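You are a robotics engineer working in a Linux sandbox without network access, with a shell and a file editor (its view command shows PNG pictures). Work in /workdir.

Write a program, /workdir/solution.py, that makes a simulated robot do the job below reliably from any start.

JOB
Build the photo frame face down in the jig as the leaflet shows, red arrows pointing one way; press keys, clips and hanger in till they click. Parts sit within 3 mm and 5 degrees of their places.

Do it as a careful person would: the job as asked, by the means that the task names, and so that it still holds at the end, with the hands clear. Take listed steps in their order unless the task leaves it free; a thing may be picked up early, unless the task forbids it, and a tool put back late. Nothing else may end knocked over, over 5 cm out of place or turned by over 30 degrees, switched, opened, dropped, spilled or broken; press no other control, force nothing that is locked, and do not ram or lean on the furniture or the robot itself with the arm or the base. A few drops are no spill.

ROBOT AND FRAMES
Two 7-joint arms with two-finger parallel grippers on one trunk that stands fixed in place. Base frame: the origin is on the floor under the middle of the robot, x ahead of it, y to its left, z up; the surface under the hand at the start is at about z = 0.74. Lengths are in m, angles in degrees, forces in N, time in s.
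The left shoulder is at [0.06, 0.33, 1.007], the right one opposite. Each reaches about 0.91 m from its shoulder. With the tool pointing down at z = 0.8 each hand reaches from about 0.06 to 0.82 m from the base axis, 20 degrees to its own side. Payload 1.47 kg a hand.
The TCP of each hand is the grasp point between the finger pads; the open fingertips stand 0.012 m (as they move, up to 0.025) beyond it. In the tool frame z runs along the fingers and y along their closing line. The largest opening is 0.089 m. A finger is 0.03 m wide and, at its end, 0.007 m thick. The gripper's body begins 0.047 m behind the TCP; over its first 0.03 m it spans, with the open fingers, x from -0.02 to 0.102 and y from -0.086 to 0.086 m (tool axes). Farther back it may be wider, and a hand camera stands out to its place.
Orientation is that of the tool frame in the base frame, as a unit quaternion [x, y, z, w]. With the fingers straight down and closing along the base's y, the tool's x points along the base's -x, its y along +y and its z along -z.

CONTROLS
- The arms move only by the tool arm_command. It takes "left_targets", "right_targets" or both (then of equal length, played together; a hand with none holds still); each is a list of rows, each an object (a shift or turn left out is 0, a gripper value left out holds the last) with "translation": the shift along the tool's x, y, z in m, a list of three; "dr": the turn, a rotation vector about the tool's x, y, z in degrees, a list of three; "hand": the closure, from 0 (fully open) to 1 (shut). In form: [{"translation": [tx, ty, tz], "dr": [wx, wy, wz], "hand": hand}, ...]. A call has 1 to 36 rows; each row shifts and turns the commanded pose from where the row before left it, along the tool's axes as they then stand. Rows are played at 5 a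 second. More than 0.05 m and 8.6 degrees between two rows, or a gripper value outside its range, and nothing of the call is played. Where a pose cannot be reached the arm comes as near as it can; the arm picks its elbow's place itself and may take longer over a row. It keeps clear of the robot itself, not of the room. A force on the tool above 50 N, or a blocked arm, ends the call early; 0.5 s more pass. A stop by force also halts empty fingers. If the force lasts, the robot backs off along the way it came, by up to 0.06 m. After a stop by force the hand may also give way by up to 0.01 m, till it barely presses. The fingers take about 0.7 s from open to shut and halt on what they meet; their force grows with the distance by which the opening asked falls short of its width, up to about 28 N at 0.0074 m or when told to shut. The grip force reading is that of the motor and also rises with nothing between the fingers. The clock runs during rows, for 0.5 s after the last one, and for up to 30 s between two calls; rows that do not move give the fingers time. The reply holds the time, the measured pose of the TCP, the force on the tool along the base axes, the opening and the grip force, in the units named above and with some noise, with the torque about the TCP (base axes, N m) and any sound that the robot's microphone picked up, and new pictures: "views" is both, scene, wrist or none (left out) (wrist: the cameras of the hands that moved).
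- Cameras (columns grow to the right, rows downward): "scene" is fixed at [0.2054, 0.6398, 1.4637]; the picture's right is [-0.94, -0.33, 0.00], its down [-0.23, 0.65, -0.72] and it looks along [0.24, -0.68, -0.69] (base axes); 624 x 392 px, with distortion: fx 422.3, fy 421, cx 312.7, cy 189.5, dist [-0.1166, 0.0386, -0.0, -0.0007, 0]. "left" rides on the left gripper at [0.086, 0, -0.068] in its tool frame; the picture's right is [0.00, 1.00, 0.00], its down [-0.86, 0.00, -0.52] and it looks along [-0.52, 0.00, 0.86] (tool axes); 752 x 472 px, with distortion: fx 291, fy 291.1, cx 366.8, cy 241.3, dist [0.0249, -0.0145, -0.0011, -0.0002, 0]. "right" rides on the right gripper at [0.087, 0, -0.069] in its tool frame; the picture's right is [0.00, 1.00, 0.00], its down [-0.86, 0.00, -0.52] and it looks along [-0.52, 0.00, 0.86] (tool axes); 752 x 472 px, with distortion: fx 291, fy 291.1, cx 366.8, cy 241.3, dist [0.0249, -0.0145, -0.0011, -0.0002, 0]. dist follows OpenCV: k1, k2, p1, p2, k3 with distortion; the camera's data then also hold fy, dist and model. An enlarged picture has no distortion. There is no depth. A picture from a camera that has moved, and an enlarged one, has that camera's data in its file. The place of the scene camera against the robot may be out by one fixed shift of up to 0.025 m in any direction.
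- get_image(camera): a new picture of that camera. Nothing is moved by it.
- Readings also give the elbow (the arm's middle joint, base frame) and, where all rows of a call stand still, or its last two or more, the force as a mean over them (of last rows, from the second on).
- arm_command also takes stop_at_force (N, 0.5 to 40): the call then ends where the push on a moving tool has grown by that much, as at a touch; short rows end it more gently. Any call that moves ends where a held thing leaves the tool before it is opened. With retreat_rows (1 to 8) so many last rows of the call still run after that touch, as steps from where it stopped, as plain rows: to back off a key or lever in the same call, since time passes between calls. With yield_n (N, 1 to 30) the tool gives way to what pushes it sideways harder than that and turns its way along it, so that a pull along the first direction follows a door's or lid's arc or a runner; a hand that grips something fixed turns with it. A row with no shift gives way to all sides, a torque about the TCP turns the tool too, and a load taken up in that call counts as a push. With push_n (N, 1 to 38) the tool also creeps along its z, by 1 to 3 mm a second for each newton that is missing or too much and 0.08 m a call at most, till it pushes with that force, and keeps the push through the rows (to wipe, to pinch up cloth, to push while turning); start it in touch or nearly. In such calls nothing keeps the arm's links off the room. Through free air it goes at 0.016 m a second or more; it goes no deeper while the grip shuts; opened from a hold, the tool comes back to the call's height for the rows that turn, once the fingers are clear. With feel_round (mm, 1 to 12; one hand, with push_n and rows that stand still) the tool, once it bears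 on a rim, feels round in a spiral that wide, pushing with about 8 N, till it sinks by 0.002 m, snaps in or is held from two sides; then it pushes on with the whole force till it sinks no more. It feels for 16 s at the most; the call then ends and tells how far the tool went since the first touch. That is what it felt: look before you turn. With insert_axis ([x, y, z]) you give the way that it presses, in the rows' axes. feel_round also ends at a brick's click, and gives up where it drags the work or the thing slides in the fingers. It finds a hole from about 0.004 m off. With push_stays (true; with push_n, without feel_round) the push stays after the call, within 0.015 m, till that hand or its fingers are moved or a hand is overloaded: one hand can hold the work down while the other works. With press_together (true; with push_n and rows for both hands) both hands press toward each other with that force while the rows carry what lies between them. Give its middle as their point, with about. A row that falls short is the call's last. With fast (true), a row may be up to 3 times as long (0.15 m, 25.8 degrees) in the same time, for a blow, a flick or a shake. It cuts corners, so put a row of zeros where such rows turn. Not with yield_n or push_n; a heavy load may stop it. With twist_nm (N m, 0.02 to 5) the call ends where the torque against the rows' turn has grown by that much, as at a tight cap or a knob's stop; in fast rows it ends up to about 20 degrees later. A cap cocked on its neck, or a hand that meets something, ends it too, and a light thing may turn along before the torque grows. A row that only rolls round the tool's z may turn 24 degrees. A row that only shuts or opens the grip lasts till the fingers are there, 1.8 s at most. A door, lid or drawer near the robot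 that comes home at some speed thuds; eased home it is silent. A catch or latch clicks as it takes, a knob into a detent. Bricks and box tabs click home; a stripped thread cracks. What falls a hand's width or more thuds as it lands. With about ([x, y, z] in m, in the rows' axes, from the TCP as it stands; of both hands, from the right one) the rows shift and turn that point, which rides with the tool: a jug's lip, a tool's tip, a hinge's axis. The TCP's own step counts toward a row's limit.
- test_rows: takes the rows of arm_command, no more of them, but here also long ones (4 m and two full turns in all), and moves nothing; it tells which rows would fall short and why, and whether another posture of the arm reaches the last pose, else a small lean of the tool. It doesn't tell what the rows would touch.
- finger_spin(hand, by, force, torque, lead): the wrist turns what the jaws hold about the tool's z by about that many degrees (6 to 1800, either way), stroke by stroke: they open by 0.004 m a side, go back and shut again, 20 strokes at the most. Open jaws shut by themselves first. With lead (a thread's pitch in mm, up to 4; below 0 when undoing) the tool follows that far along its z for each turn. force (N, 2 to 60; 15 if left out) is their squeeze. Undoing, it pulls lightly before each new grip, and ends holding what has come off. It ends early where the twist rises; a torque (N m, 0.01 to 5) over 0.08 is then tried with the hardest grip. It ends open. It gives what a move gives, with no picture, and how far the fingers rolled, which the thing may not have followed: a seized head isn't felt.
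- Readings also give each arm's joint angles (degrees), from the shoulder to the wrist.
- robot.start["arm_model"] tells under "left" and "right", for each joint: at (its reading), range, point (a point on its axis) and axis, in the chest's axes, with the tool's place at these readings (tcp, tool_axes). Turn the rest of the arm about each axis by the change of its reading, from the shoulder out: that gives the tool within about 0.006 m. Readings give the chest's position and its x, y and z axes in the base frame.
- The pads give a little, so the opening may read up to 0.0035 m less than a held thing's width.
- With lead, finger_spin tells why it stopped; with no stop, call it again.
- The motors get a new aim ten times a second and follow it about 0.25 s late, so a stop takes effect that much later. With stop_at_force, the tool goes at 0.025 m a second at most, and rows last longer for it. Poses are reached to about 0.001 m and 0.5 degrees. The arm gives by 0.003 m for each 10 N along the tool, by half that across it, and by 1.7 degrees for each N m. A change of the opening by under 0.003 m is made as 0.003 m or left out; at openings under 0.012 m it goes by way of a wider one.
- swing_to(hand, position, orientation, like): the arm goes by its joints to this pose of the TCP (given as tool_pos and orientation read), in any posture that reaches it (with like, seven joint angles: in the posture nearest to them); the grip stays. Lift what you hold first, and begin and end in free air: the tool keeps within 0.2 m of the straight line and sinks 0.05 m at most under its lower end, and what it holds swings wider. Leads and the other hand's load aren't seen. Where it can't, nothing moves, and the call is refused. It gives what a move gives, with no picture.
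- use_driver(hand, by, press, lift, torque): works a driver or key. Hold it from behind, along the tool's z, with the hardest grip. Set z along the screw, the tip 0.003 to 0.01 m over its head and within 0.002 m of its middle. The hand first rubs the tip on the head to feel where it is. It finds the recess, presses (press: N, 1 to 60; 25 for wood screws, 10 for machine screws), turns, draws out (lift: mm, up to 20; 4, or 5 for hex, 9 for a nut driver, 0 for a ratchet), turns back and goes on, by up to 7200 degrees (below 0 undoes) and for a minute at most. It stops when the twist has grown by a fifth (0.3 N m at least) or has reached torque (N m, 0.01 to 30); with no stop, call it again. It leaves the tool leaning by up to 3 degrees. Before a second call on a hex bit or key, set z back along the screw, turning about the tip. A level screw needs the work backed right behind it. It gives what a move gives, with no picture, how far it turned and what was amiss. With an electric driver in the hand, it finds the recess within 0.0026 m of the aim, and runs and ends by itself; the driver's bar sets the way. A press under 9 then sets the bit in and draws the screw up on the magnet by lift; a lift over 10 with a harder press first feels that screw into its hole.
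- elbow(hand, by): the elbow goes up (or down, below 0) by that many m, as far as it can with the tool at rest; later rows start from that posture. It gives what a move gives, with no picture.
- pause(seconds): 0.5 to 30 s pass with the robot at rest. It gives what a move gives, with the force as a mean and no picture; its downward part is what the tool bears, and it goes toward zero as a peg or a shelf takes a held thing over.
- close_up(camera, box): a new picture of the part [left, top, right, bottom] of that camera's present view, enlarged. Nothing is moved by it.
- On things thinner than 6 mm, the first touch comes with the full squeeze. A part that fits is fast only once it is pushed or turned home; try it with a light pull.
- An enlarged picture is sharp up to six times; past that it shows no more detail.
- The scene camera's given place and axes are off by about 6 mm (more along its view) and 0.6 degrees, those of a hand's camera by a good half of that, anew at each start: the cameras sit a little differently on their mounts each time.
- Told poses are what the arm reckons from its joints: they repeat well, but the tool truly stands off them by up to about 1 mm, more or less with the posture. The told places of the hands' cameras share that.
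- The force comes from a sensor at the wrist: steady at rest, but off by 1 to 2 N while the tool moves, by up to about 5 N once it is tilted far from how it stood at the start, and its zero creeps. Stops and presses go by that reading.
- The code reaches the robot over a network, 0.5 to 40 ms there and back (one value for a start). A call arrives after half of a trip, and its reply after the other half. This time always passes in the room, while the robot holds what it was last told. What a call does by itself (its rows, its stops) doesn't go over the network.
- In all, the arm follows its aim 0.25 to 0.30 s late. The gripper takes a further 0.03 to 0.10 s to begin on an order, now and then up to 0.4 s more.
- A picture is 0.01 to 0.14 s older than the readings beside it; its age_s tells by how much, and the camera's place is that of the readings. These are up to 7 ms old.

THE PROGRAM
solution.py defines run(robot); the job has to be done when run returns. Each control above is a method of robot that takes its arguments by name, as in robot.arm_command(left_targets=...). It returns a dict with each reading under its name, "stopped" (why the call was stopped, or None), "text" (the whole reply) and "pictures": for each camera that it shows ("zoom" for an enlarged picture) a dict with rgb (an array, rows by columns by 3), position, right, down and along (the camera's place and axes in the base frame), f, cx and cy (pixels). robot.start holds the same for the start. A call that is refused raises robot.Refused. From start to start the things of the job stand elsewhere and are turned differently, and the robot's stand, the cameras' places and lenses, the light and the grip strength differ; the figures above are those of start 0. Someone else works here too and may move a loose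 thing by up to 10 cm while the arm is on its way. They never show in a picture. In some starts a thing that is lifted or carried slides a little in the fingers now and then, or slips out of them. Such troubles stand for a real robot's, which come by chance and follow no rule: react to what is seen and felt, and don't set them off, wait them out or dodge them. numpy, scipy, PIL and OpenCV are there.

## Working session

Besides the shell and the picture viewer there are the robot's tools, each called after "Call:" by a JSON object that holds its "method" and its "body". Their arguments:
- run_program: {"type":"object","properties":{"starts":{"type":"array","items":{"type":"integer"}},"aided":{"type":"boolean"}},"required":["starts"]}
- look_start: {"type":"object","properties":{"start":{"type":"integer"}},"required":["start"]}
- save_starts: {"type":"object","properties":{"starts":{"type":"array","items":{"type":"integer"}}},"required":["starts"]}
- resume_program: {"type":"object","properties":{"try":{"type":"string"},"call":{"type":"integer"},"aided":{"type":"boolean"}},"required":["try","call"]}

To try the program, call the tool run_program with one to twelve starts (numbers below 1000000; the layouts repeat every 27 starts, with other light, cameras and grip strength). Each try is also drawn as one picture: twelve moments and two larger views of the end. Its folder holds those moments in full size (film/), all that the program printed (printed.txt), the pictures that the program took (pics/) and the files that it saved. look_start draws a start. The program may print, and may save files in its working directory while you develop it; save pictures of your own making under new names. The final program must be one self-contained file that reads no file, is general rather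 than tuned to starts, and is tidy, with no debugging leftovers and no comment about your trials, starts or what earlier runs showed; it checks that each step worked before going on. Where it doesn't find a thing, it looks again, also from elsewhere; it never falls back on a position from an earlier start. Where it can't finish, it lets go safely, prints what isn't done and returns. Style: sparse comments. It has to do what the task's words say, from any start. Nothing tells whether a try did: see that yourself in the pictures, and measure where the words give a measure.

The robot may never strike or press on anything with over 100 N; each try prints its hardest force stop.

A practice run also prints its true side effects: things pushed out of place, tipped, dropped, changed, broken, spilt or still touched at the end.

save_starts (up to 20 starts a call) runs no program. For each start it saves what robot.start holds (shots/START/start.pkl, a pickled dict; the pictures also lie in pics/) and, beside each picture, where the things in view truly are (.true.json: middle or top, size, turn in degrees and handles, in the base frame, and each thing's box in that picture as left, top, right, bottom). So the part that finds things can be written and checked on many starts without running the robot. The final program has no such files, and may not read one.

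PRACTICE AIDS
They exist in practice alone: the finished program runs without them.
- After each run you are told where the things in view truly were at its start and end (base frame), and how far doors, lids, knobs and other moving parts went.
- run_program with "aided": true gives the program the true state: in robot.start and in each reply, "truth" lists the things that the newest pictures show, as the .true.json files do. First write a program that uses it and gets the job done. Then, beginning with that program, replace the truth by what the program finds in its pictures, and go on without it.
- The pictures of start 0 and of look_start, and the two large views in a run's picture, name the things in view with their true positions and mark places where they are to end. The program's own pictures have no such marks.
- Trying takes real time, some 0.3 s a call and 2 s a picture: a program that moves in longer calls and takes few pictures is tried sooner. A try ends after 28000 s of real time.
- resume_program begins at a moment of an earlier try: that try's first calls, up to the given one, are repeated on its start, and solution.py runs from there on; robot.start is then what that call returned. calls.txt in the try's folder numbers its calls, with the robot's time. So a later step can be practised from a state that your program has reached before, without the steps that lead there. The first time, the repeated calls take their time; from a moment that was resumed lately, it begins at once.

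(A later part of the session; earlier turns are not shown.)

```bash
cd /workdir && cat src/i_build.py | head -290
```

```text
# ---------------------------------------------------------------- building the frame

ENTRY = {KEY: 0.012, CLIP: 0.007, HANGER: 0.003}
PINCH_DEPTH = 0.011
RIM = 0.03


def on_edge(P, side, lean, gap):
    """The tool's pose, its camera toward the heading side, with the fingertips' lower edge at the point P."""
    return pose(downward(side) @ turn(EY, lean), P) @ pose(None, [HALF_FINGER * np.sign(lean), 0, -fingertip(gap)])


class Pinch:
    """Fingers pitched down over and under a sheet's edge, which lies toward -inward in the sheet's frame."""

    def __init__(self, kind, inward, along, pitch, flip):
        self.inward, self.pitch, self.flip, self.thickness = inward, pitch, flip, kind.size[2]
        self.hinge = np.cross(EZ, inward)
        self.length, self.width = abs(inward @ kind.size), abs(self.hinge @ kind.size)
        self.edge = -inward * self.length / 2 + self.hinge * along
        a = np.radians(pitch)
        self.opening = 0.002 + (self.thickness + 0.002 + PINCH_DEPTH * np.sin(a)) / np.cos(a)
        self.open = self.tool(pitch, self.opening, 0.002)
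        self.shut = self.tool(0, self.thickness, 0)

    def tool(self, pitch, gap, play):
        R = turn(self.hinge, pitch)
        ahead, up = R @ self.inward, R @ EZ
        return pose(axes(self.flip * up, ahead), self.edge + up * (gap / 2 - play) - ahead * (fingertip(gap) - PINCH_DEPTH))

    def propped(self, S, pitch):
        """The sheet at S, with the held edge raised about the far one."""
        return S @ shifted(turned(np.eye(4), turn(self.hinge, pitch), self.inward * self.length / 2), -self.inward * 0.002)

    def entering(self, S, rim, sense):
        """The propped sheet's way into the rebate: it starts turned, so that its corners clear the sides."""
        end, inward = self.propped(S, self.pitch), S[:3, :3] @ self.inward
        pivot = apply(end, self.inward * self.length / 2) - inward * (rim - S[2, 3]) / 2 / np.tan(np.radians(self.pitch))
        return [shifted(turned(end, expm(EZ * a), pivot), -inward * (self.width / 2 * abs(np.sin(a)) + 0.003))
                for a in np.linspace(sense * np.arccos(1 - 0.0065 / self.width), 0, 12)] + [end]

    def lowering(self, S, G, rim):
        """Tool poses and openings that let the held edge down on the lower pad, till that is just over rim."""
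        a, start = np.radians(self.pitch), self.propped(S, self.pitch)
        edge, along = apply(inv(G), self.edge), self.hinge @ G[:3, :3]
        depth = fingertip(self.thickness) - edge[2] + edge[0] * along[2] / along[0]
        last = np.degrees(np.arcsin((rim + 0.001 - S[2, 3] + depth * np.sin(a) + 0.007 * np.cos(a)) / self.length))
        poses, gaps = [], []
        for pitch in np.linspace(self.pitch, last, 24):
            bend = np.radians(self.pitch - pitch)
            gaps.append(depth * np.tan(bend) + self.thickness / np.cos(bend) + 0.004)
            way = apply(self.propped(S, pitch), self.edge) - apply(start, self.edge) + start[:3, 2] * (gaps[-1] - self.thickness) / 2
            poses.append(backed(shifted(start @ G, way), fingertip(gaps[-1]) - fingertip(self.thickness)))
        return poses, gaps


class Builder(Hands):
    """pending, once a part has been let go at its place, is what is left to do to get it home."""

    def __init__(self, robot):
        super().__init__(robot)
        self.last_seen = self.pending = None
        self.unpressed = {}

    def jig_in(self, views, marks, J, P):
        """The jig's pose, about J, as the marks round the point P show it in the views; and their support."""
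        about, model = pose(J[:3, :3], P), Wire(marks.segments - apply(inv(J), P))
        sigma = (1, 1, 0.9, 0.05, 0.05, 0.8 if marks is BACK_MARKS else 0.3)
        fits = [refit(model, views, shifted(about, [x, y, 0]), sigma, P, widest=1.4)
                for x, y in [(0, 0), *arc(0.0016, span=(0, 300), count=6)]]
        seen, score = max(fits, key=lambda f: f[1] - 10 * norm(f[0][:3, 3] - P))
        return seen @ inv(about) @ J, score

    def sight_jig(self, arm, T, P, gap=None, marks=FRAME_EDGES, height=0.03, span=0.06):
        """Hover over the pose T and give the jig's pose as seen round the point P, both in the jig's frame."""
        T, P = self.J @ T, apply(self.J, [*P[:2], RIM])
        views = self.two_views(arm, arm.aloft(T, EZ, gap or arm.gap, height), [T], gap, P, span)
        for view in views:
            view.blockers = view.blockers.only("own", "held", *[n for n, (k, _) in self.home.items() if marks is JIG_EDGES or k is CLIP])
        J, score = self.jig_in(views, marks, self.J, P)
        if arm.held is not None:
            self.look_in_hand(arm)
        if score < 0.5:
            self.located = False
            raise Failed("the work in the jig does not look as it should")
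        return J

    def sight_place(self, arm, place, *how):
        """The tool's pose that puts the held part in its place, as this hand's camera sees both."""
        J = self.sight_jig(arm, place @ inv(arm.in_hand), place[:3, 3], None, *how)
        return J @ place @ inv(arm.in_hand)

    # ---- rails

    def put_rail(self, arm, place):
        """Come down a little outside the mitres of the neighbours, then between the jig's corners."""
        T = self.sight_place(arm, place, JIG_EDGES, 0.04, 0.4)
        outward = (self.J @ place)[:3, 1]
        above = shifted(T, EZ * 0.024 + outward * 0.002)
        arm.follow([above], step=0.012)
        arm.settle(above)
        for way in (-EZ * 0.011, -EZ * 0.002 - outward * 0.0021, -EZ * 0.016):
            if arm.touch(way, 5):
                break
        for radius in (0.0012, 0.0018, 0.0024):
            if 0.002 < arm.T[2, 3] - T[2, 3] < 0.022:
                arm.ease()
                arm.wiggle(radius)
                arm.touch(raised(T, -0.005)[:3, 3] - arm.aim[:3, 3], 6)
        arm.ease()
        arm.check_hold()
        seated = arm.T[2, 3] - T[2, 3] < 0.0025
        if seated:
            self.pending = lambda: True
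            self.let_go(arm)
        else:
            arm.withdraw(EZ * 0.02)
        self.rise(arm)
        return seated

    # ---- keys, clips and hanger

    def dab(self, arm, T, depth):
        """Come down on the pose T till something is met, at most depth under it; gives the sideways drift."""
        above = raised(T, 0.003)
        arm.follow([raised(arm.aim, max(above[2, 3] - arm.aim[2, 3], 0)), above], step=0.01)
        arm.settle(above, 0.0003)
        start = arm.T
        arm.touch(-EZ * (0.003 + depth), 4, 0.0007)
        arm.check_hold()
        return (arm.T - start)[:2, 3]

    def peck(self, arm, T, entry):
        """Set the part down again and again, each time where its hole most likely is; tells whether it went in."""
        spots = np.array(list(itertools.product(np.arange(-15, 16) * 0.0002, repeat=2)))
        odds, drift, mouth = (1 + (norm(spots) / 0.001) ** 2) ** -2, np.zeros(2), raised(T, entry)

        def caught(at_spots):
            return np.exp(-(cdist(spots, at_spots) / 0.0009) ** 4)

        def sunk():
            return mouth[2, 3] - arm.T[2, 3] > entry / 3.5
        if arm.held is HANGER:
            drift = self.dab(arm, shifted(mouth, -self.J[:3, 0] * 0.005), 0.005) / 2
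            mouth[2, 3] = arm.T[2, 3]
        for _ in range(8):
            spot = spots[np.argmax(odds @ caught(spots))]
            drift = (drift + self.dab(arm, shifted(mouth, [*spot - drift, 0]), entry + 0.005)) / 2
            odds *= 1 - 0.8 * caught([(arm.T - mouth)[:2, 3]])[:, 0]
            if not sunk():
                arm.wiggle(0.0014, 1.5)
                arm.touch(-EZ * (entry + 0.005), 4, 0.0007)
            if sunk():
                return True
        return False

    def put_small(self, arm, place):
        kind, clicks = arm.held, arm.clicks
        T = self.sight_place(arm, place, BACK_MARKS if kind is HANGER else FRAME_EDGES, ENTRY[kind] + 0.02)
        if self.peck(arm, T, ENTRY[kind]):
            if kind is KEY:
                arm.push(8, 4)
                arm.push(1, 5)
                self.pending = functools.partial(self.feel_key, place, clicks)
            elif arm.push_home(clicks):
                self.pending = lambda: True
        if self.pending:
            self.let_go(arm)
        else:
            arm.withdraw(EZ * 0.016)
        self.rise(arm)
        return bool(self.pending)

    def touch_poses(self, points, gap=0.0, sides=None):
        """An arm, and its poses, all turned alike, that set its fingertips on the points (in the jig's frame)."""
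        for lean, arm in itertools.product((0, 8, 16, 24), self.arms_for(apply(self.J, points[0]))):
            places = apply(self.jig_by[arm], points)
            outward = heading(places[0] - arm.shoulder)
            for side in sorted(sides or [outward], key=lambda a: abs(wrap(a - outward))):
                poses = [on_edge(P, side, lean, gap) for P in places]
                if arm.posture_for([raised(T, dz) for T in poses for dz in (0.04, -0.01)]) is not None:
                    self.use(arm)
                    return arm, poses
        raise NoWay("no arm reaches a place on the frame")

    def feel_down(self, arm, T, gap=0.0):
        arm.travel(arm.aloft(T, EZ, gap), [T], gap)
        arm.follow([raised(T, 0.012)], gap, still=2)
        arm.settle(raised(T, 0.012), 0.0007)
        arm.touch(-EZ * 0.025, 2, 0.0008)

    def feel_heights(self, points, gap=0.0, sides=None):
        """How much higher than expected the work stands at each further point, measured from the first."""
        arm, poses = self.touch_poses(points, gap, sides)
        heights = []
        for T in poses:
            self.feel_down(arm, T, gap)
            arm.push(3, 4)
            heights.append(arm.T[2, 3] - T[2, 3])
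            arm.withdraw(EZ * 0.012)
            self.rise(arm)
        return np.array(heights[1:]) - heights[0]

    def feel_key(self, place, clicks):
        """A key's ends look alike. The right way up it rests on its catch; the wrong way up it sinks flush."""
        top = np.array([*place[:2, 3], RIM])
        proud, = self.feel_heights([top - EX * 0.034 * np.sign(top[0]), top])
        if self.active.clicks > clicks:
            return True
        if proud < 0.0005:
            return self.draw_key(place)
        self.unpressed[name_of(place)] = place
        return True

    def press_key(self, place):
        clicks = self.active.clicks
        arm, (T,) = self.touch_poses([[*place[:2, 3], RIM]])
        for _ in range(2):
            if arm.clicks == clicks:
                self.feel_down(arm, T)
                if arm.push_home(clicks):
                    del self.unpressed[name_of(place)]
                arm.withdraw(EZ * 0.016)
                self.rise(arm)
        if arm.clicks == clicks:
            del self.unpressed[name_of(place)], self.home[name_of(place)]
            self.pending = functools.partial(self.draw_key, place)
            raise Failed("the key does not click")

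    def draw_key(self, place):
        """One hand raises the short rail and the key on it; the other takes the key by the half that then stands out."""
        drawer = self.arms[int(place[1, 3] < 0)]
        holder, out, lift = drawer.other, place[:3, 0] * np.sign(place[1, 0]) * drawer.side, 0.008
        middle = np.array([place[0, 3], 0.02 * holder.side, RIM - 0.0068])
        hold = on_edge(middle, 90 * holder.side, -32, 0.03)
        for lean in (-0.1, -4, -8):
            draw = on_edge(np.array([*place[:2, 3], RIM + 0.0012]) + out * 0.033, heading(out), lean, KEY.size[1])
            if drawer.posture_for([self.J @ draw, raised(self.J @ draw, 0.04)]) is not None:
                break
        lift -= 0.00025 * lean
        self.use(holder)
        self.close_in(holder, self.sight_jig(holder, hold, middle, 0.036, span=0.12) @ hold)
        self.shut_on(holder, SHORT_RAIL, 0.03)
        self.J, down = self.jig_by[drawer], holder.aim
        J = self.sight_jig(drawer, draw, place[:3, 3], 0.016)
        try:
            holder.touch(EZ * lift, 12, 0.0005)
            self.close_in(drawer, J @ draw)
            self.last_seen, self.pending = apply(J, place[:3, 3]), None
            self.shut_on(drawer, KEY, KEY.size[1])
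            self.pending = functools.partial(self.draw_key, place)
        finally:
            holder.touch(raised(down, -0.003)[:3, 3] - holder.aim[:3, 3], 10, 0.0005)
        drawer.held, drawer.in_hand = KEY, inv(draw) @ raised(place, lift)
        drawer.follow([raised(drawer.aim, 0.007)], step=0.001)
        drawer.check_hold()
        self.pending = None
        self.rise(drawer)
        holder.ease()
        self.let_go(holder)
        self.rise(holder)
        self.set_down(drawer)
        part = self.inspect_small(self.last_seen, KEY.shade)
        if part is not None and not part.tumbled:
            part.T = min((part.T @ twin for twin in KEY.twins), key=lambda T: T[2, 2])
            part.twins = [twin for twin in KEY.twins if twin[2, 2] > 0]
        raise Failed("the key was the wrong way up")

    # ---- glass, photo and back

    def plan_pinch(self, part, place):
        """The arm, the pinch, the place (for the glass maybe turned round) and the tool's way with the sheet."""
        kind, others, options = part.kind, self.room.without(part), []
        for inward, flip, along in itertools.product((EX, -EX, EY, -EY), (1, -1), (0, 0.018, -0.018)):
            for pitch in (40, 48, 56, 62):
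                pinch = Pinch(kind, inward, along, pitch, flip)
                T = part.T @ pinch.open
                room = min(hand_room(others, backed(T, d), pinch.opening) for d in (0, 0.01, 0.02))
                for arm, twin in itertools.product(self.arms, kind.twins) if room > 0.0012 else ():
                    averted = max(0, arm.side * (twin[:3, :3] @ inward)[1])
                    cost = arm.reluctance(T) + 0.03 * pitch + 10 * abs(along) + 0.6 * averted - 200 * min(room, 0.003)
                    options.append((cost, arm, pinch, place @ twin))
                if room > 0.003:
                    break
        best = (np.inf,)
        for cost, arm, pinch, goal in sorted(options, key=lambda option: option[0]):
            T = part.T @ pinch.open
            lowering, gaps = pinch.lowering(self.J @ goal, pinch.shut, self.J[2, 3] + RIM)
            if cost > best[0] or hand_room(others, lowering[-1], gaps[-1]) < 0:
                continue
```

```bash
cd /workdir && cat src/i_build.py | tail -n +291
```

```text
            there = [arm.aloft(T, -T[:3, 2], pinch.opening, 0.05), T, raised(T, pinch.length)]
            here = [raised(lowering[0], 0.04), lowering[0], lowering[-1]]
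            postures = [arm.posture_for(there), arm.posture_for(here[::-1])]
            if all(q is not None and arm.links_clear(q) for q in postures):
                way = there + sweep(there[-1], here[0])[1:-1] + here
                in_one = arm.posture_for(way) is not None
                cost += sum(map(arm.strain, postures)) + (0 if in_one else 0.7)
                best = min(best, (cost, arm, pinch, goal, way if in_one else there), key=lambda option: option[0])
        if len(best) == 1:
            raise Failed(f"no way to take the {kind.name}")
        return best[1:]

    def take_sheet(self, arm, part, pinch, way):
        kind = part.kind
        self.use(arm)
        self.forget(part)
        self.last_seen = part.centre
        views = self.two_views(arm, way[0], way[1:], pinch.opening, apply(part.T, pinch.edge), 0.25)
        seen, score = refit(kind.model, views, part.T, (1.5, 1.5, 0.7, 0.3, 0.3, 0.6), part.centre)
        if score < 0.6:
            raise Failed(f"the {kind.name} is not where it was")
        self.close_in(arm, seen @ pinch.open)
        arm.set_gap(0, 4)
        arm.held, arm.in_hand = kind, inv(pinch.shut)
        arm.check_hold()
        arm.follow([arm.aloft(arm.aim, EZ, pinch.thickness)], step=0.006)
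        arm.check_hold()

    def watch_sheet(self, arm):
        """Let the other hand's camera measure how the held sheet hangs; gives the jig's pose to go with that."""
        kind, watcher = arm.held, arm.other
        J = self.jig_by[watcher]
        expected = J @ inv(self.J) @ arm.T @ arm.in_hand
        views = self.close_views(expected[:3, 3] - EZ * 0.03, 0.27, 0.32, 2, watcher, expected[:3, 2])
        self.park(watcher)
        arm.check_hold()
        if not views:
            return self.J

        def fits(starts):
            return [refit(kind.model, views, T, (4, 4, 1.5, 1, 1, 4), T[:3, 3], T, 5) for T in starts]
        found = fits(turned(expected, turn(expected[:3, 2], swing), arm.T[:3, 3]) for swing in (0, 8, -8))
        if max(score for _, score in found) < 0.8:
            facing = copy.copy(views[0])
            facing.C = inv(expected) @ facing.C
            found += fits(expected @ T for T in flat_search(facing, 0, kind.rim, range(-45, 46, 3), None, 2, 0.003))
        seen, score = max(found, key=lambda f: f[1])
        if score < 0.6:
            return self.J
        arm.in_hand = inv(arm.T) @ self.J @ inv(J) @ seen
        for view in views:
            view.blockers = view.blockers.only("own", "hand", "links").put("sheet", seen, kind.boxes)
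        frame, score = self.jig_in(views, FRAME_EDGES, J, apply(J, EZ * RIM))
        return self.J @ inv(J) @ frame if score > 0.6 else self.J

    def carry_sheet(self, arm, pinch, S, rim):
        hover = arm.aloft(pinch.propped(S, pinch.pitch) @ inv(arm.in_hand), EZ, arm.gap)
        arm.travel(hover, pinch.lowering(S, pinch.shut, rim)[0][::23], step=0.025)
        arm.rest()
        arm.check_hold()

    def lay_down(self, arm, pinch, S, rim):
        """Set the far edge down, straighten it, let the held edge down, and draw the lower finger from under it."""
        G = inv(arm.in_hand)
        for sense in (1, -1, 0):
            way = [T @ G for T in pinch.entering(S, rim, sense)]
            hover = raised(way[0], arm.aim[2, 3] - way[0][2, 3])
            q = arm.rehearse(arm.q, [arm.aim, hover], arm.gap, -0.01)
            if q is not None and arm.rehearse(q, [hover] + way[::4]) is not None:
                break
        arm.follow([hover, raised(way[0], 0.012)], step=0.012, degrees=3)
        arm.settle(raised(way[0], 0.012))
        arm.touch(-EZ * 0.014, 1.5, 0.0006)
        arm.check_hold()
        floor = max(arm.T[2, 3] - way[0][2, 3], 0)
        arm.play([raised(T, floor + (rim - S[2, 3]) / 5) for T in way[:1] * 2 + way + way[-1:]])
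        arm.held = None
        arm.play(*pinch.lowering(raised(S, floor), G, rim))
        arm.follow([shifted(arm.aim, -S[:3, :3] @ pinch.inward * 0.015)], step=0.001)
        arm.follow([backed(raised(arm.aim, 0.02), 0.02)])
        self.rise(arm)

    def put_sheet(self, part, place):
        arm, pinch, place, way = self.plan_pinch(part, place)
        self.take_sheet(arm, part, pinch, way)
        rim = self.J[2, 3] + RIM
        try:
            self.carry_sheet(arm, pinch, self.J @ place, rim)
            S = self.watch_sheet(arm) @ place
        except NoWay:
            self.carry_sheet(arm, pinch, part.T, part.T[2, 3])
            self.lay_down(arm, pinch, part.T, part.T[2, 3])
            raise
        self.last_seen = S[:3, 3]
        self.lay_down(arm, pinch, S, rim)
        self.pending = functools.partial(self.seat_sheet, place[2, 3] + part.kind.size[2])

    def seat_sheet(self, top):
        """Feel whether the sheet lies flat in the rebate, its top at that height; if not, sweep it off the rails."""
        side = self.arms_for(self.J[:3, 3])[0].side
        points = np.array([[0, 0.088, RIM], [0.025, 0.026, top], [-0.025, -0.026, top]]) * [1, side, 1]
        for attempt in range(3):
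            for _, rail in RAIL_PLACES if attempt else ():
                self.sweep_rail(rail)
            proud = self.feel_heights(points, 0.06, (90, -90))
            if proud.max() < 0.0013:
                return proud.min() > -0.0013
        return False

    def sweep_rail(self, rail):
        """Draw the spread fingertips inward just above a rail, as far as the rebate."""
        outward = heading((self.J @ rail)[:, 1])
        arm, (T,) = self.touch_poses([apply(rail, [0, 0.016, 0.02])], 0.06, (outward, outward - 180))
        self.feel_down(arm, T, 0.06)
        tips = apply(inv(self.J @ rail) @ arm.T, [[x, 0, fingertip(arm.gap)] for x in (HALF_FINGER, -HALF_FINGER)])
        arm.settle(raised(arm.T, 0.0009), 0.0003)
        arm.touch(-(self.J @ rail)[:3, 1] * (tips[:, 1].min() + 0.0125), 3, 0.0008)
        self.rise(arm)

    # ---- the leaflet's steps

    def fit_part(self, part, place):
        """One attempt to bring the part to its place."""
        kind = part.kind
        if kind in SHEETS:
            return self.put_sheet(part, place)
        arm = self.take(part, place)
        put = self.put_rail if kind in RAILS else self.put_small
        if arm is not None:
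            self.last_seen = apply(self.J @ place, kind.middle)
            if not any(put(arm, place) for _ in range(2)):
                raise Failed(f"the {kind.name} does not go in")

    def recover(self):
        """Get both hands empty and into free air."""
        for arm in sorted(self.arms, key=lambda a: a.held is not None):
            if arm.held is not None and arm.gap < 0.0009:
                self.last_seen = np.r_[apply(arm.T @ arm.in_hand, arm.held.middle)[:2], self.J[2, 3] + 0.005]
                arm.held = None
            if self.air.distance(apply(arm.T, arm.outline(arm.gap))).min() < 0.005:
                if arm.held is None:
                    self.let_go(arm)
                self.rise(arm)
            if arm.held is not None:
                self.set_down(arm)

    def find(self, kind, count):
        """The loose parts of a kind; looks first where one was last seen, else where the board holds them."""
        near, self.last_seen, before = self.last_seen, None, list(self.loose)
        if kind in SMALL and near is not None and self.room.only(*self.loose, *self.home).distance(near[None])[0] > 0.003:
            self.inspect_small(near, kind.shade)
        for sheet in SHEETS[SHEETS.index(kind):] if kind in SHEETS else ():
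            if not self.known(sheet):
                self.inspect_flat(apply(self.J @ RESTS[sheet], sheet.middle), (sheet,), self.J @ RESTS[sheet])
                self.gather(sheet, 1, apply(self.J, STORES[sheet]) if near is None else near)
        self.gather(kind, count, apply(self.J, STORES[kind]) if near is None else near)
        if not self.known(kind):
            raise Hopeless(f"no {kind.name} is to be seen")
        for part in self.known(kind):
            part.tumbled |= part.centre[2] < self.J[2, 3] or (near is not None and part not in before)
        return self.known(kind)

    def misplaced(self, items):
        """Those of the parts that a look at the frame does not find in their places."""
        P = apply(self.J, EZ * RIM)
        views = self.close_views(P, 0.21, 0.3, 2)
        if not views:
            raise Failed("the frame cannot be looked at")
        J, _ = self.jig_in(views, JIG_EDGES, self.J, P)
        wrong = []
        for name, (kind, place) in items.items():
            S = J @ place
            seen, score = refit(kind.model, views, S, (2, 2, 1, 1, 1, 3), S[:3, 3], S)
            if score < 0.6 or norm(seen[:3, 3] - S[:3, 3]) > 0.0025 or angle(seen, S) > 4.5:
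                wrong.append(name)
        return wrong

    def advance(self, items):
        """Do the next thing for one step of the leaflet; tells whether the step is done."""
        self.recover()
        if not self.located:
            self.locate()
        missing = [name for name in items if name not in self.home]
        if not missing:
            for place in reversed(list(self.unpressed.values())):
                self.press_key(place)
            wrong = self.misplaced(items) if items is STEPS[0] else []
            for name in wrong:
                self.last_seen = (self.J @ self.home.pop(name)[1])[:3, 3]
                self.room.drop(name)
            return not wrong
        kind, place = items[missing[0]]
        if self.pending is None:
            parts = self.find(kind, sum(items[name][0] is kind for name in missing))
            part = min(parts, key=lambda p: (p.tries, p.tumbled, norm(p.centre - (self.J @ place)[:3, 3])))
            part.tries += 1
            self.fit_part(part, place)
        if self.pending is not None:
            is_home, self.pending = self.pending(), None
            if not is_home:
                raise Failed(f"the {kind.name} is not home")
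            self.home[missing[0]], self.last_seen = (kind, place), None
            self.room.put(missing[0], self.J @ place, kind.boxes)
        return False

    def step(self, items):
        """Advance till the step is done, or a dozen attempts in a row have brought no part home."""
        attempts, most = 0, len(self.home)
        while attempts < 12:
            try:
                if self.advance(items):
                    return
            except Failed as trouble:
                print(f"Looking again: {trouble}.")
            attempts, most = (0, len(self.home)) if len(self.home) > most else (attempts + 1, most)
        raise Hopeless("too many attempts failed")

    def build(self):
        for items in STEPS:
            self.step(items)
        for name in self.misplaced({name: item for name, item in self.home.items() if item[0] in (*RAILS, CLIP, HANGER)}):
            del self.home[name]

    def stand_clear(self):
        for action in (self.recover, *[functools.partial(self.park, arm) for arm in self.arms]):
            try:
                action()
            except Failed as trouble:
                print(f"While standing clear: {trouble}.")


def numbered(places):
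    return {kind.name + (f" {i + 1}" if len(places) > 1 else ""): (kind, T) for i, (kind, T) in enumerate(places)}


STEPS = [numbered(places) for places in (RAIL_PLACES, KEY_PLACES, *[[p] for p in SHEET_PLACES], CLIP_PLACES, HANGER_PLACES)]


def name_of(place):
    return next(name for items in STEPS for name, (_, T) in items.items() if T is place)


def run(robot):
    builder = Builder(robot)
    try:
        builder.build()
    except (Failed, Hopeless) as trouble:
        print(f"Stopped: {trouble}.")
    builder.stand_clear()
    missing = [name for items in STEPS for name in items if name not in builder.home or name in builder.unpressed]
    print("Not done: " + ", ".join(missing) + "." if missing else "The frame is built.")
```

```bash
cd /workdir && cat src/g_bench.py
```

```text
# ---------------------------------------------------------------- the bench, and looking at it

TABLE_TOP = 0.74


class Part:
    def __init__(self, kind, T):
        self.kind, self.T, self.twins = kind, T, kind.twins
        self.tries, self.tumbled = 0, abs(T[2, 2]) < 0.99

    @property
    def centre(self):
        return apply(self.T, self.kind.middle)


class Bench:
    """room holds what is known to stand on the bench; air holds the wider bounds that free moves keep out of."""

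    def __init__(self, robot):
        self.room, self.air = Boxes(), Boxes()
        self.arms = left, right = [Arm(robot, name, self.room, self.air) for name in ("left", "right")]
        left.other, right.other = right, left
        self.air.put("bench", pose(None, EZ * TABLE_TOP), [block((150, 1500), (-1500, 1500), (-200, 60))])
        self.J, self.jig_by, self.located, self.active = None, {}, False, left
        self.loose, self.home, self.dismissed = [], {}, []

    def park(self, arm):
        T = pose(downward(-arm.side * 60), [0.3, arm.side * 0.5, TABLE_TOP + 0.28])
        if norm(arm.T[:3, 3] - T[:3, 3]) > 0.02:
            arm.travel(T)

    def use(self, arm):
        """Clear the bench for this arm, and take the jig's place as this arm sees it."""
        self.park(arm.other)
        self.active, self.J = arm, self.jig_by.get(arm, self.J)
        if self.J is not None:
            self.room.put("ground", self.J, GROUND).put("fixtures", self.J, FIXTURES)
            for name, (kind, place) in self.home.items():
                self.room.put(name, self.J @ place, kind.boxes)

    def arms_for(self, P):
        return sorted(self.arms, key=lambda arm: norm(P - arm.shoulder) - 0.06 * (arm is self.active))

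    def remember(self, kind, T):
        part = Part(kind, T)
        self.loose.append(part)
        self.room.put(part, T, kind.boxes)
        return part

    def forget(self, part):
        self.loose.remove(part)
        self.room.drop(part)

    def known(self, kind):
        return [part for part in self.loose if part.kind is kind]

    def plausible(self, kind, T):
        """Could a part lie at T without being in something already known?"""
        sunk = self.room.distance(apply(T, kind.skin[::len(kind.skin) // 300])) < -0.0025
        return sunk.mean() < (0.15 if kind in SMALL else 0.05) and all(
            norm(apply(T, kind.middle) - part.centre) > 0.005 for part in self.loose)

    # ---- the jig

    def spot_jig(self):
        """Roughly, the poses of the jig and of the leaflet's foot."""
        for arm, x, y in ((self.arms[0], 0.53, -0.02), (self.arms[1], 0.45, -0.2), (self.arms[0], 0.45, 0.2)):
            self.use(arm)
            arm.travel(arm.eye_pose(np.array([x, y, TABLE_TOP]), -EZ, 0.46, -arm.side * 10, 31), gap=OPEN)
            arm.rest()
            view = arm.look()
            for T in flat_search(view, TABLE_TOP + 0.019, oblong(*JIG_PLATE), range(-90, 90, 3), warmth, 3, 0.004):
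                for J in (T, T @ at(yaw=180)):
                    if shows_arrow(view, apply(J, EX * 0.119), 0.015):
                        return raised(J, -0.01), leaflet_foot(view, raised(J, -0.01))
        raise Failed("the jig is not to be seen")

    def fence(self, foot):
        """Set the bounds for free moves; without the leaflet's foot, all the room behind the board is barred."""
        half = 300 if foot is None else 230
        stand = (self.J @ at(175, 0, -7) if foot is None else foot) @ pose(turn(EY, 25))
        for boxes in (self.room, self.air):
            boxes.put("leaflet", stand, [block((-6, 150), (-half, half), (0, 315))])
        self.air.put("bench", self.J, [block((-260, 900), (-1500, 1500), (-200, 30)), block(*JIG_PLATE, (0, 40)),
                                       block((430, 900), (-1500, 1500), (0, 1500)), block((190, 900), (540, 1500), (0, 300))])

    def calibrate(self, arm):
        for side in (60, 120, 0, 150):
            arm.travel(pose(downward(-arm.side * side), apply(self.J, [-0.03, 0, 0.075])), gap=OPEN)
            arm.rest(1)
            if arm.calibrate():
                return
        raise Failed(f"the {arm.name} camera does not see its fingers")

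    def locate(self):
        """Find the jig with each hand's camera."""
        self.J, foot = self.spot_jig()
        self.jig_by.clear()
        self.fence(foot)
        for arm in self.arms[::-1]:
            self.use(arm)
            if arm.true_mount is arm.mount:
                self.calibrate(arm)
            arm.travel(arm.eye_pose(apply(self.J, EX * 0.05), sight_from(180, 12), 0.3, 0, 10), gap=OPEN)
            arm.rest()
            views = [arm.look()]
            if any(arm.vantage(self.J[:3, 3], sight_from(arm.side * azimuth, tilt), 0.3)
                   for tilt in (35, 25) for azimuth in (130, 100, 70)):
                views.append(arm.look())
            for view in views:
                view.blockers.drop("fixtures")
            T = flat_search(views[0], self.J[2, 3] + 0.01, oblong(*JIG_PLATE), heading(self.J[:, 0]) + np.arange(-4, 5), warmth, 1, 0.002)[0]
            self.J, score = fit(JIG_EDGES, views, raised(T, -0.01), (3, 3, 3, 0.05, 0.05, 1), (3, 3, 2, 2, 2), within=1)
            if score < 0.6:
                raise Failed("the jig's corners are not to be seen")
            self.jig_by[arm] = self.J
            self.fence(foot)
        self.located = True

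    # ---- views

    def close_views(self, P, span, distance, count, arm=None, facing=EZ):
        """Up to count views of the point P from well apart, all by one arm."""
        around = P + np.vstack([arc(span / 6, count=6, span=(0, 300)) @ np.eye(2, 3), [0, 0, 0]])
        for looker in [arm] if arm else self.arms_for(P):
            if arm is None:
                self.use(looker)
            toward = heading(looker.shoulder - P)
            sights = [-EZ] + [sight_from(toward + a, tilt) for tilt in (35, 15, 50) for a in (45, -45, 0, 90, -90, 135, -135, 180)]
            blockers = looker.blockers()
            sights.sort(key=lambda sight: blockers.hide(P - sight * distance, around).sum() // 2 + 2 * (sight @ facing > -0.4))
            views, used = [], []
            for sight in sights:
                if len(views) < count and all(sight @ other < 0.89 for other in used) and looker.vantage(P, sight, distance):
                    used.append(sight)
                    views.append(looker.zoom(P, span))
            if len(views) > 1:
                return views
        return []

    def sweep(self, near, tilt):
        """Views that together show the whole bench, beginning round the point near."""
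        x, y = np.meshgrid(np.arange(-215, 230, 20), np.arange(-500, 501, 20))
        cells = apply(self.J, np.column_stack([x.ravel(), y.ravel(), np.full(x.size, 4)]) * MM)
        cells = cells[self.room.only("leaflet").distance(cells) > 0.01]
        P = near
        while len(cells):
            first = cells[norm(cells - near).argmin()]
            P = cells[norm(cells - first) < 0.2].mean(0) if P is None else P
            seen = norm(cells - first) < 0.03
            for arm in self.arms_for(P):
                self.use(arm)
                toward = heading(arm.shoulder - P) + 2 * tilt
                if any(arm.vantage(P, sight_from(toward, t), 0.34) for t in (abs(tilt), 15, 30)):
                    view = arm.zoom(P, 0.27)
                    margins = 14 * arc(1, count=4, span=(0, 270))
                    seen |= view.shows(view.project(cells)[:, None] + margins).all(1)
                    yield view
                    break
            cells, P = cells[~seen], None

    # ---- finding parts

    def small_leads(self, view):
        """Places in the view where a small part not yet known may lie: (score, point, shade)."""
        taken = cv2.dilate(view.mask(self.room.only(*[p for p in self.loose if p.kind is not GLASS], "leaflet").corners()
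                                     + self.room.only(*[n for n, (k, _) in self.home.items() if k in SMALL]).corners()), disc(5))
        bars, leads = view.mask([apply(self.J, P) for P in BARS]), []
        for shade in ("dark", "brass"):
            for score, uv in spots(view, self.J[2, 3], shade):
                ray = np.array([view.on_level(uv, self.J[2, 3] + z * MM) for z in range(40, -7, -1)])
                P = ray[np.argmax(np.r_[self.room.without(*self.loose).distance(ray[:-1] - EZ * 0.005) < 0, True])]
                x, y, _ = apply(inv(self.J), P) / MM
                in_slot = min(norm(apply(self.J @ T, EZ * 0.008) - P) for _, T in KEY_PLACES) < 0.011
                if -228 < x < 300 and abs(y) < 560 and not sample(taken, uv):
                    doubtful = in_slot or x < -221 or y > 475 or sample(bars, uv)
                    leads.append((score * (0.3 if doubtful else 1) * (1.4 if shade == "brass" else 1), P, shade))
        return leads

    def inspect_small(self, P, shade):
        """Look closely at a place; remembers and gives the part that lies there, if any."""
        views = self.close_views(P, 0.048 if shade == "dark" else 0.075, 0.18, 3)
        if not views:
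            return None
        sighting, best = Sighting(views, P, shade), (None, 0, None)
        for resting in (True, False):
            for kind in SMALL:
                if kind.shade == shade:
                    best = max(best, (*sighting.best(kind, resting), kind), key=lambda f: f[1])
            if not 0.35 < best[1] < 0.8:
                break
        T, score, kind = best
        if score < 0.68 or not self.plausible(kind, T):
            self.dismissed.append(P)
            return None
        return self.remember(kind, T)

    def follow_up(self, leads, least, enough=lambda: False):
        """Inspect the leads that score at least so much, the best first; gives the others."""
        def weight(lead):
            return lead[0] * 0.5 ** sum(norm(lead[1] - P) < 0.012 for P in self.dismissed)
        rest, visited = [], []
        for lead in sorted(leads, key=weight, reverse=True):
            _, P, shade = lead
            if self.room.only(*self.loose).distance(P[None])[0] > 0.005 and all(norm(P - Q) > 0.01 for Q in visited):
                if weight(lead) < least or enough():
                    rest.append(lead)
                else:
                    visited.append(P)
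                    self.inspect_small(P, shade)
        return rest

    def inspect_flat(self, P, kinds, guess=None, again=True):
        """Look closely for rails or a sheet round P; once more, from over it, at one that is half seen."""
        views = self.close_views(P, 0.24 if kinds is RAILS else 0.2, 0.3, 2)
        if not views:
            return
        found = [] if guess is None else [(score, kinds[0], T) for T, score in [fit_flat(kinds[0], views, guess)]]
        if not found or found[0][0] < 0.75:
            found = flat_poses(views, kinds, self.J[2, 3])
        for score, kind, T in found:
            middle = apply(T, kind.middle)
            others = self.room.only(*self.loose, *[name for name, (k, _) in self.home.items() if k in kinds])
            if score < 0.6 or others.distance(middle[None])[0] < 0.002:
                continue
            if score < (0.88 if kind in RAILS else 0.75):
                if again and norm(middle - P) > 0.025:
                    self.inspect_flat(middle, kinds, again=False)
                return
            if kind in (PHOTO, BACK):
                mark = np.array([kind.arrow * MM, 0, kind.size[2]])
                T = next((S for S in (T, T @ at(yaw=180)) if any(shows_arrow(view, apply(S, mark), 0.006) for view in views)), None)
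            if T is not None and self.plausible(kind, T):
                self.remember(kind, T)
                again = False

    def gather(self, kind, count, near):
        """Look, round the point near first, till count loose parts of the kind are known or all is seen."""
        def enough():
            return len(self.known(kind)) >= count
        for tilt in (0, 25, -25):
            if enough() or (tilt and self.known(kind)):
                return
            weak, visited = [], []
            for view in self.sweep(near, tilt):
                if kind in SMALL:
                    weak += self.follow_up(self.small_leads(view), 0.28)
                else:
                    kinds = RAILS if kind in RAILS else (kind,)
                    for score, k, T in flat_poses([view], kinds, self.J[2, 3]):
                        P = apply(T, k.middle)
                        new = self.room.without("ground", "fixtures").distance(P[None])[0] > 0.004 and all(norm(P - Q) > 0.04 for Q in visited)
                        if score > 0.6 and new and not enough():
                            visited.append(P)
                            self.inspect_flat(P, kinds)
                if enough():
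                    return
            self.follow_up([lead for lead in weak if lead[2] == kind.shade], 0.08, enough)
```

```bash
cd /workdir && cat src/h_hands.py src/e_grasp.py
```

```text
# ---------------------------------------------------------------- taking, passing and putting down

def lowest(T, points):
    return apply(T, points)[:, 2].min()


def reaches(view, P, *millimetres):
    return [max(2, r * view.pixels_per_mm(P)) for r in millimetres]


def refit(model, views, T, sigma, P, frame=None, widest=2.5):
    """Fit a model that is known to lie within a few mm of T, at the scale of the views at the point P."""
    steps = reaches(views[-1], P, *widest * np.array([1, 0.7, 0.45, 0.25, 0.15, 0.08]))
    if len(views) == 1 and frame is None:
        sigma = (*sigma[:2], 0.05, *sigma[3:])
    return fit(model, views, T, sigma, steps, frame, slack=0.15, within=max(1.3, 0.15 * views[-1].pixels_per_mm(P)))


class Hands(Bench):
    def two_views(self, arm, hover, then, gap, P, span):
        """Arrive at hover by way of a second viewpoint; gives a view of the point P from each."""
        views = []
        arm.tried.append(then[0])
        for way in np.array([-EX, EY, -EY]) @ hover[:3, :3].T:
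            if way[2] > -0.6 and not views:
                try:
                    arm.travel(shifted(hover, 0.05 * np.r_[way[:2], max(way[2], 0.2)]), [hover] + then, gap)
                except NoWay:
                    continue
                arm.rest()
                views.append(arm.zoom(P, span))
        arm.travel(hover, then, gap)
        arm.rest()
        return views + [arm.zoom(P, span)]

    def shut_on(self, arm, kind, width):
        arm.set_gap(0, 4)
        least, most = (0.0012, 0.05) if width is None else (width - 0.0022, width + 0.0025)
        if not least < arm.gap < most:
            raise Failed(f"the fingers did not close on the {kind.name}")

    def let_go(self, arm):
        arm.held = None
        arm.set_gap(min(arm.gap + 0.006, OPEN))
        arm.withdraw(-arm.T[:3, 2] * 0.016)

    def rise(self, arm):
        arm.follow([arm.aloft(arm.aim, EZ, arm.gap, 0.005)], step=0.012)

    def close_in(self, arm, T):
        """Move the open fingers along their length to T, stopping at a touch."""
        near = backed(T, 0.024)
        arm.follow([near], step=0.015)
        arm.settle(near)
        if arm.touch(T[:3, 2] * 0.024, 3.5, 0.002):
            if (T[:3, 3] - arm.T[:3, 3]) @ T[:3, 2] > 0.0018:
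                raise Failed("the fingers met something on their way")
            T = shifted(T, T[:3, 2] * ((arm.T[:3, 3] - T[:3, 3]) @ T[:3, 2] - 0.0006))
        arm.settle(T, tries=2)

    def pick(self, part, grasp, rough=False):
        arm, kind = grasp.arm, part.kind
        self.use(arm)
        self.forget(part)
        self.last_seen = part.centre
        T = part.T @ grasp.G
        hover = arm.aloft(T, -T[:3, 2], grasp.opening, 0.055)
        views = self.two_views(arm, hover, [T], grasp.opening, part.centre, 0.02 + kind.size.max())
        seen, score = refit(kind.model, views, part.T, (2, 2, 1.2, 1, 1, 1.5), part.centre)
        if score < 0.55:
            raise Failed(f"the {kind.name} is not where it was")
        self.close_in(arm, seen @ grasp.G)
        self.shut_on(arm, kind, None if rough else grasp.width)
        self.take_hold(arm, kind, seen, grasp)
        self.rise(arm)
        arm.check_hold()

    def take_hold(self, arm, kind, seen, grasp):
        """The pads centre the part between them; along them it stays as it was seen."""
        miss = apply(inv(arm.T), (seen @ grasp.G)[:3, 3]) * [1, 0, 1]
        arm.held, arm.in_hand = kind, shifted(inv(grasp.G), miss)

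    def look_in_hand(self, arm):
        """See whether the part has slid in the fingers."""
        arm.check_hold()
        kind = arm.held
        centre = apply(arm.in_hand, kind.middle)
        view = arm.zoom(apply(arm.T, centre), 0.012 + kind.size.max() * (1 if kind in SMALL else 2))
        view.blockers = view.blockers.only("own")
        expected, P = view.tool @ arm.in_hand, apply(view.tool, centre)
        if kind in RAILS:
            frame, sigma, widest, good, leeway = view.tool, (2, 0.1, 1.5, 0.4, 3, 0.4), 2.5, 0.86, 0.015
            starts = [turned(shifted(expected, expected[:3, 0] * d * MM), turn(frame[:3, 1], pitch), P)
                      for d in sorted(range(-80, 81, 5), key=abs) for pitch in (0, -5, 5, -10, 10)]
        else:
            frame, sigma, widest, good, leeway = axes(view.tool[:3, 1], P - view.eye), (0.6, 0.1, 0.1, 0.4, 1.5, 0.4), 1.2, 0.75, 0.0018
            starts = [shifted(expected, frame[:, 0] * d * MM) for d in (0, -2, 2, -4, 4)]
        T, score = expected, 0
        for start in starts:
            slid, rival = refit(kind.model, [view], start, sigma, P, frame, widest)
            if rival > score + (0.03 if kind in RAILS else 0.12):
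                T, score = slid, rival
            if score > good:
                break
        if score > 0.35:
            arm.in_hand = inv(view.tool) @ T
        if score < good - 0.4 or norm(apply(T, kind.middle) - P) > leeway:
            raise Failed(f"the {kind.name} has slid in the fingers")

    def set_down(self, arm):
        """Lay what the hand holds on a free patch of the mat, within easy reach of both arms."""
        self.use(arm)
        kind, G = arm.held, inv(arm.in_hand)
        attitude = np.eye(3) if G[2, 2] < -0.7 else downward(0) @ arm.in_hand[:3, :3]
        things = self.room.without("ground")
        spots = [apply(self.J, [x * MM, y * MM, 0]) for x in range(-135, 106, 30) for y in range(-385, 386, 35)]
        facing = heading(arm.T[:, 0]) - heading(attitude @ G[:3, 0])
        for P in sorted(spots, key=lambda P: max(norm(P - a.shoulder) for a in self.arms) + 2 * max(0.38 - P[0], 0)):
            for yaw in sorted(range(0, 360, 45), key=lambda a: abs(wrap(a - facing))):
                S = pose(turn(EZ, yaw) @ attitude, P)
                T = raised(S @ G, P[2] - lowest(S @ G, arm.outline(arm.gap)))
                points = apply(T @ arm.in_hand, kind.skin[::7])
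                if things.distance(points).min() < (0.035 if kind in SMALL else 0.018) or hand_room(things, T, arm.gap + 0.008) < 0.003:
                    continue
                try:
                    arm.travel(arm.aloft(T, EZ, arm.gap), [T])
                except NoWay:
                    continue
                arm.follow([raised(T, 0.025)])
                arm.touch(-EZ * 0.028, 2.5, 0.0015)
                self.last_seen = points.mean(0)
                self.let_go(arm)
                return self.rise(arm)
        raise NoWay(f"no free place for the {kind.name}")

    def meeting(self, give, take):
        """The part's pose in the air over the jig at which one hand can give it and the other take it."""
        a, b = give.G[:3, 2], take.G[:3, 2]
        across = unit(a - b) * -give.arm.side
        down = a + b if norm(a + b) > 0.1 else take.G[:3, 0]
        upright = axes(across, across * (across @ down) - down).T
        fingers = apply(take.G, EZ * fingertip(take.width))
        rolls = (0, -20, 20, -40) if norm(a + b) > 0.6 else range(-150, 181, 30)
        best = (np.inf, None)
        for roll, yaw, tip in sorted(itertools.product(rolls, (0, 25, -25), (0, 20, -20)), key=lambda r: abs(r[0]) / 3 + abs(r[1]) + abs(r[2])):
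            R = turn(EZ, yaw) @ turn(EX, tip) @ turn(EY, roll) @ upright
            S = pose(R, self.J[:3, 3] + EX * np.clip(0.48 - self.J[0, 3], -0.04, 0.04) - R @ fingers)
            bottom = min(min(lowest(S @ g.G, hand_skin(g.opening)), backed(S @ g.G, 0.25)[2, 3] - 0.09) for g in (give, take))
            S = raised(S, self.J[2, 3] + 0.07 - bottom)
            postures = [g.arm.posture_for([S @ g.G, backed(S @ g.G, 0.06)]) for g in (give, take)]
            if any(q is None or not g.arm.links_clear(q) for g, q in zip((give, take), postures)):
                continue
            apart = cdist(give.arm.balls(postures[0]), take.arm.balls(postures[1])) - Arm.BERTHS - Arm.BERTHS[:, None]
            cost = give.arm.strain(postures[0]) + take.arm.strain(postures[1]) + 3 * (S[2, 3] - self.J[2, 3] - 0.08)
            if apart.min() > 0.02 and cost < best[0]:
                best = (cost, S)
            if best[0] < 0.3:
                break
        return best[1]

    def hand_over(self, give, take, S):
        giver, taker, kind = give.arm, take.arm, give.arm.held
        giver.travel(S @ give.G, [backed(S @ give.G, 0.06)])
        giver.rest()
        giver.check_hold()
        S = self.jig_by[taker] @ inv(self.jig_by[giver]) @ giver.T @ giver.in_hand
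        P = apply(S, kind.middle)
        views = self.two_views(taker, backed(S @ take.G, 0.05), [S @ take.G], take.opening, P, 0.025 + kind.size.max())
        model = kind.model if kind is HANGER else Solid(kind.solid.pieces)
        seen, score = refit(model, views, S, (1.5, 1.5, 0.3, 1, 1, 1), P, axes(taker.T[:3, 1], P - views[-1].eye), 3)
        if score < 0.4:
            raise Failed(f"the {kind.name} is not seen in the {giver.name} hand")
        try:
            self.close_in(taker, seen @ take.G)
            self.shut_on(taker, kind, take.width)
        except Failed:
            self.let_go(taker)
            taker.follow([backed(taker.aim, 0.04)])
            raise
        self.take_hold(taker, kind, seen, take)
        self.let_go(giver)
        giver.follow([backed(giver.aim, 0.045)])
        self.use(taker)
        taker.check_hold()

    # ---- choosing how to take a part

    def direct_grasp(self, part, place, grips, margin=0.0015):
        """A grasp in which the part can be both lifted and put in its place."""
        kind, others = part.kind, self.room.without(part)
        goal = raised(self.J @ place, 0.007 * (kind is KEY))
        options = [(g, T) for T in [part.T @ twin for twin in part.twins] if T[2, 2] > 0.45
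                   for g in grasps(self.arms, kind, grips, -EZ, [(T, others), (goal, others)], margin)[:1]]
        if options:
            grasp, part.T = max(options, key=lambda option: option[0].worth)
            return grasp

    def handover_grasps(self, part, place):
        """Grasps for one hand to lift the part and the other to take it over, and where they meet."""
        kind, others = part.kind, self.room.without(part)
        goal = raised(self.J @ place, 0.0054 * (kind is KEY))
        for giver in self.arms_for(part.centre):
            pairs = []
            for take in grasps([giver.other], kind, kind.grips[:1], -EZ, [(goal, others)])[:3]:
                for T in [part.T @ twin for twin in part.twins]:
                    crowded = others.without()
                    for gap in (take.width, take.opening):
                        crowded.put(gap, T @ take.G, [P + 0.002 * np.sign(P - P.mean(0)) for P in hand_blocks(gap)])
                    pairs += [(give, take, T) for give in grasps([giver], kind, kind.grips, -T[2, :3], [(T, crowded)])[:3]]
            for give, take, T in sorted(pairs, key=lambda pair: -pair[0].worth - pair[1].worth)[:8]:
                S = self.meeting(give, take)
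                if S is not None:
                    part.T = T
                    return give, take, S

    def take(self, part, place):
        """Get the part into a hand that can put it in its place; gives that arm, or None if it was only moved."""
        kind, scenes = part.kind, [(part.T, self.room.without(part))]
        grasp = self.direct_grasp(part, place, kind.grips[:2], 0.003) or self.direct_grasp(part, place, kind.grips[:2])
        if grasp:
            self.pick(part, grasp)
            return grasp.arm
        plan = kind in SMALL and part.T[2, 2] < 0.9 and self.handover_grasps(part, place)
        if plan:
            self.pick(part, plan[0])
            self.hand_over(*plan)
            return plan[1].arm
        for grips in (kind.grips, rough_grips(kind, part.T)):
            for grasp in grasps(self.arms, kind, grips, -part.T[2, :3], scenes)[:1]:
                self.pick(part, grasp, rough=True)
                return self.set_down(grasp.arm)
        raise Failed(f"no way to take the {kind.name}")
# ---------------------------------------------------------------- ways to hold a part

SPARE = 0.0055


class Grasp:
    """The tool's pose G in the part's frame, with the width between the pads."""

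    def __init__(self, G, width, worth, arm=None):
        self.G, self.width, self.worth, self.arm = G, width, worth, arm
        self.opening = width + SPARE


def pad_places(kind, grip, R):
    """Places of the TCP, with the tool's axes R, at which the pads bear on the grip; and their worth."""
    patch, body = (grip.patch - grip.centre) @ R, (kind.skin - grip.centre) @ R
    proud = body[np.abs(body[:, 1]) > grip.width / 2 + 0.00035]
    reach = np.abs(patch[:, 0]).max() + HALF_FINGER
    step, in_sight, standoff = (0.001, -0.006, 0.001) if kind in SMALL else (0.005, 0, 0.0022)
    places, worths = [np.zeros((0, 3))], [np.zeros(0)]
    for x in np.arange(-(reach // step), reach // step + 1) * step:
        inside = HALF_FINGER - np.abs(patch[:, 0] - x)
        if inside.max() < 0.002:
            continue
        under = patch[inside > 0, 2]
        stop = proud[np.abs(proud[:, 0] - x) < HALF_FINGER + 0.0018, 2].min(initial=1) - standoff
        tips = np.arange(min(stop, under.max() + 0.004), under.min() + 0.002, -0.0006)
        depth = np.minimum(inside, tips[:, None] - patch[:, 2])
        held = ramp(depth, 0, 0.002) + 1e-9
        weight = held / held.sum(1, keepdims=True)
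        spread = np.sqrt(np.abs(weight @ norm(patch) ** 2 - norm(weight @ patch) ** 2))
        worths.append(grip.worth + 1.5 * ramp(depth.max(1), 0.001, 0.005) + 0.4 * held.mean(1)
                      + 0.5 * ramp(spread, 0, 0.006) - 8 * abs(x - in_sight))
        places.append(grip.centre + (x * EX + np.outer(tips - fingertip(grip.width), EZ)) @ R.T)
    order = np.argsort(-np.concatenate(worths), kind="stable")
    return np.vstack(places)[order], np.concatenate(worths)[order]


def best_grasp(kind, grip, R, scenes, margin):
    """The best grasp with the tool's axes R that keeps clear in all scenes: (part's pose, obstacles)."""
    places, worths = pad_places(kind, grip, R)
    wide, thick = 0.015 + margin, (grip.width + SPARE) / 2 + 0.006 + margin
    soles = np.array([[x, side * y, fingertip(grip.width)] for x in np.linspace(-wide, wide, 7)
                      for y in np.linspace(grip.width / 2, thick, 3) for side in (1, -1)]) @ R.T
    refused = np.full((1, 3), np.inf)
    for i in range(0, np.sum(worths > 0.7), 100):
        points = (places[i:i + 100, None] + soles).reshape(-1, 3)
        free = np.all([boxes.distance(apply(T, points), 0.002) > 0.0009 for T, boxes in scenes], 0)
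        for k in i + np.flatnonzero(free.reshape(-1, len(soles)).all(1)):
            if norm(refused - places[k]).min() > 0.002 and worths[k] > 0.7:
                grasp = Grasp(pose(R, places[k]), grip.width, worths[k])
                if all(hand_room(boxes, T @ grasp.G, gap) > 0.0005 for T, boxes in scenes for gap in (grasp.opening, grip.width)):
                    return grasp
                refused = np.vstack([refused, places[k]])
                if len(refused) > 30:
                    return None
    return None


def grasps(arms, kind, grips, down, scenes, margin=0.0015):
    """Grasps from about the direction down (part's frame) that an arm can take in all scenes, best first."""
    found, ideal = [], 0
    for lean in sorted(range(-40, 41, 10), key=abs):
        if found and max(g.worth for g in found) > ideal - 0.012 * abs(lean) - 0.25:
            break
        for grip, flip in itertools.product(grips, (1, -1)):
            if abs(grip.axis @ down) > 0.72:
                continue
            R = axes(flip * grip.axis, down - grip.axis * (grip.axis @ down)) @ turn(EY, lean)
            slope = min(-(T[:3, :3] @ R)[2, 2] for T, _ in scenes)
            grasp = best_grasp(kind, grip, R, scenes, margin) if slope > 0.64 else None
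            for arm in arms if grasp else ():
                postures = [arm.posture_for([T @ grasp.G, backed(T @ grasp.G, 0.06), raised(T @ grasp.G, 0.06)]) for T, _ in scenes]
                if all(q is not None and arm.links_clear(q) for q in postures):
                    cost = 0.012 * abs(lean) + 1 - slope + 0.5 * sum(map(arm.strain, postures)) + arm.reluctance(scenes[0][0] @ grasp.G)
                    found.append(Grasp(grasp.G, grip.width, grasp.worth - cost, arm))
                    ideal = max(ideal, grasp.worth)
    return sorted(found, key=lambda g: -g.worth)


def rough_grips(kind, T):
    """Level grips on the whole part, whatever faces they meet."""
    points = np.vstack([kind.solid.points, kind.skin[::len(kind.skin) // 150]])
    grips = [Grip(turn(EZ, yaw)[:, 0] @ T[:3, :3], points) for yaw in range(0, 180, 15)]
    for grip, before, after in zip(grips, np.roll(grips, 1), np.roll(grips, -1)):
        grip.worth = -15 * grip.width - 60 * abs(before.width - after.width)
    return [grip for grip in grips if grip.width < 0.05]
```

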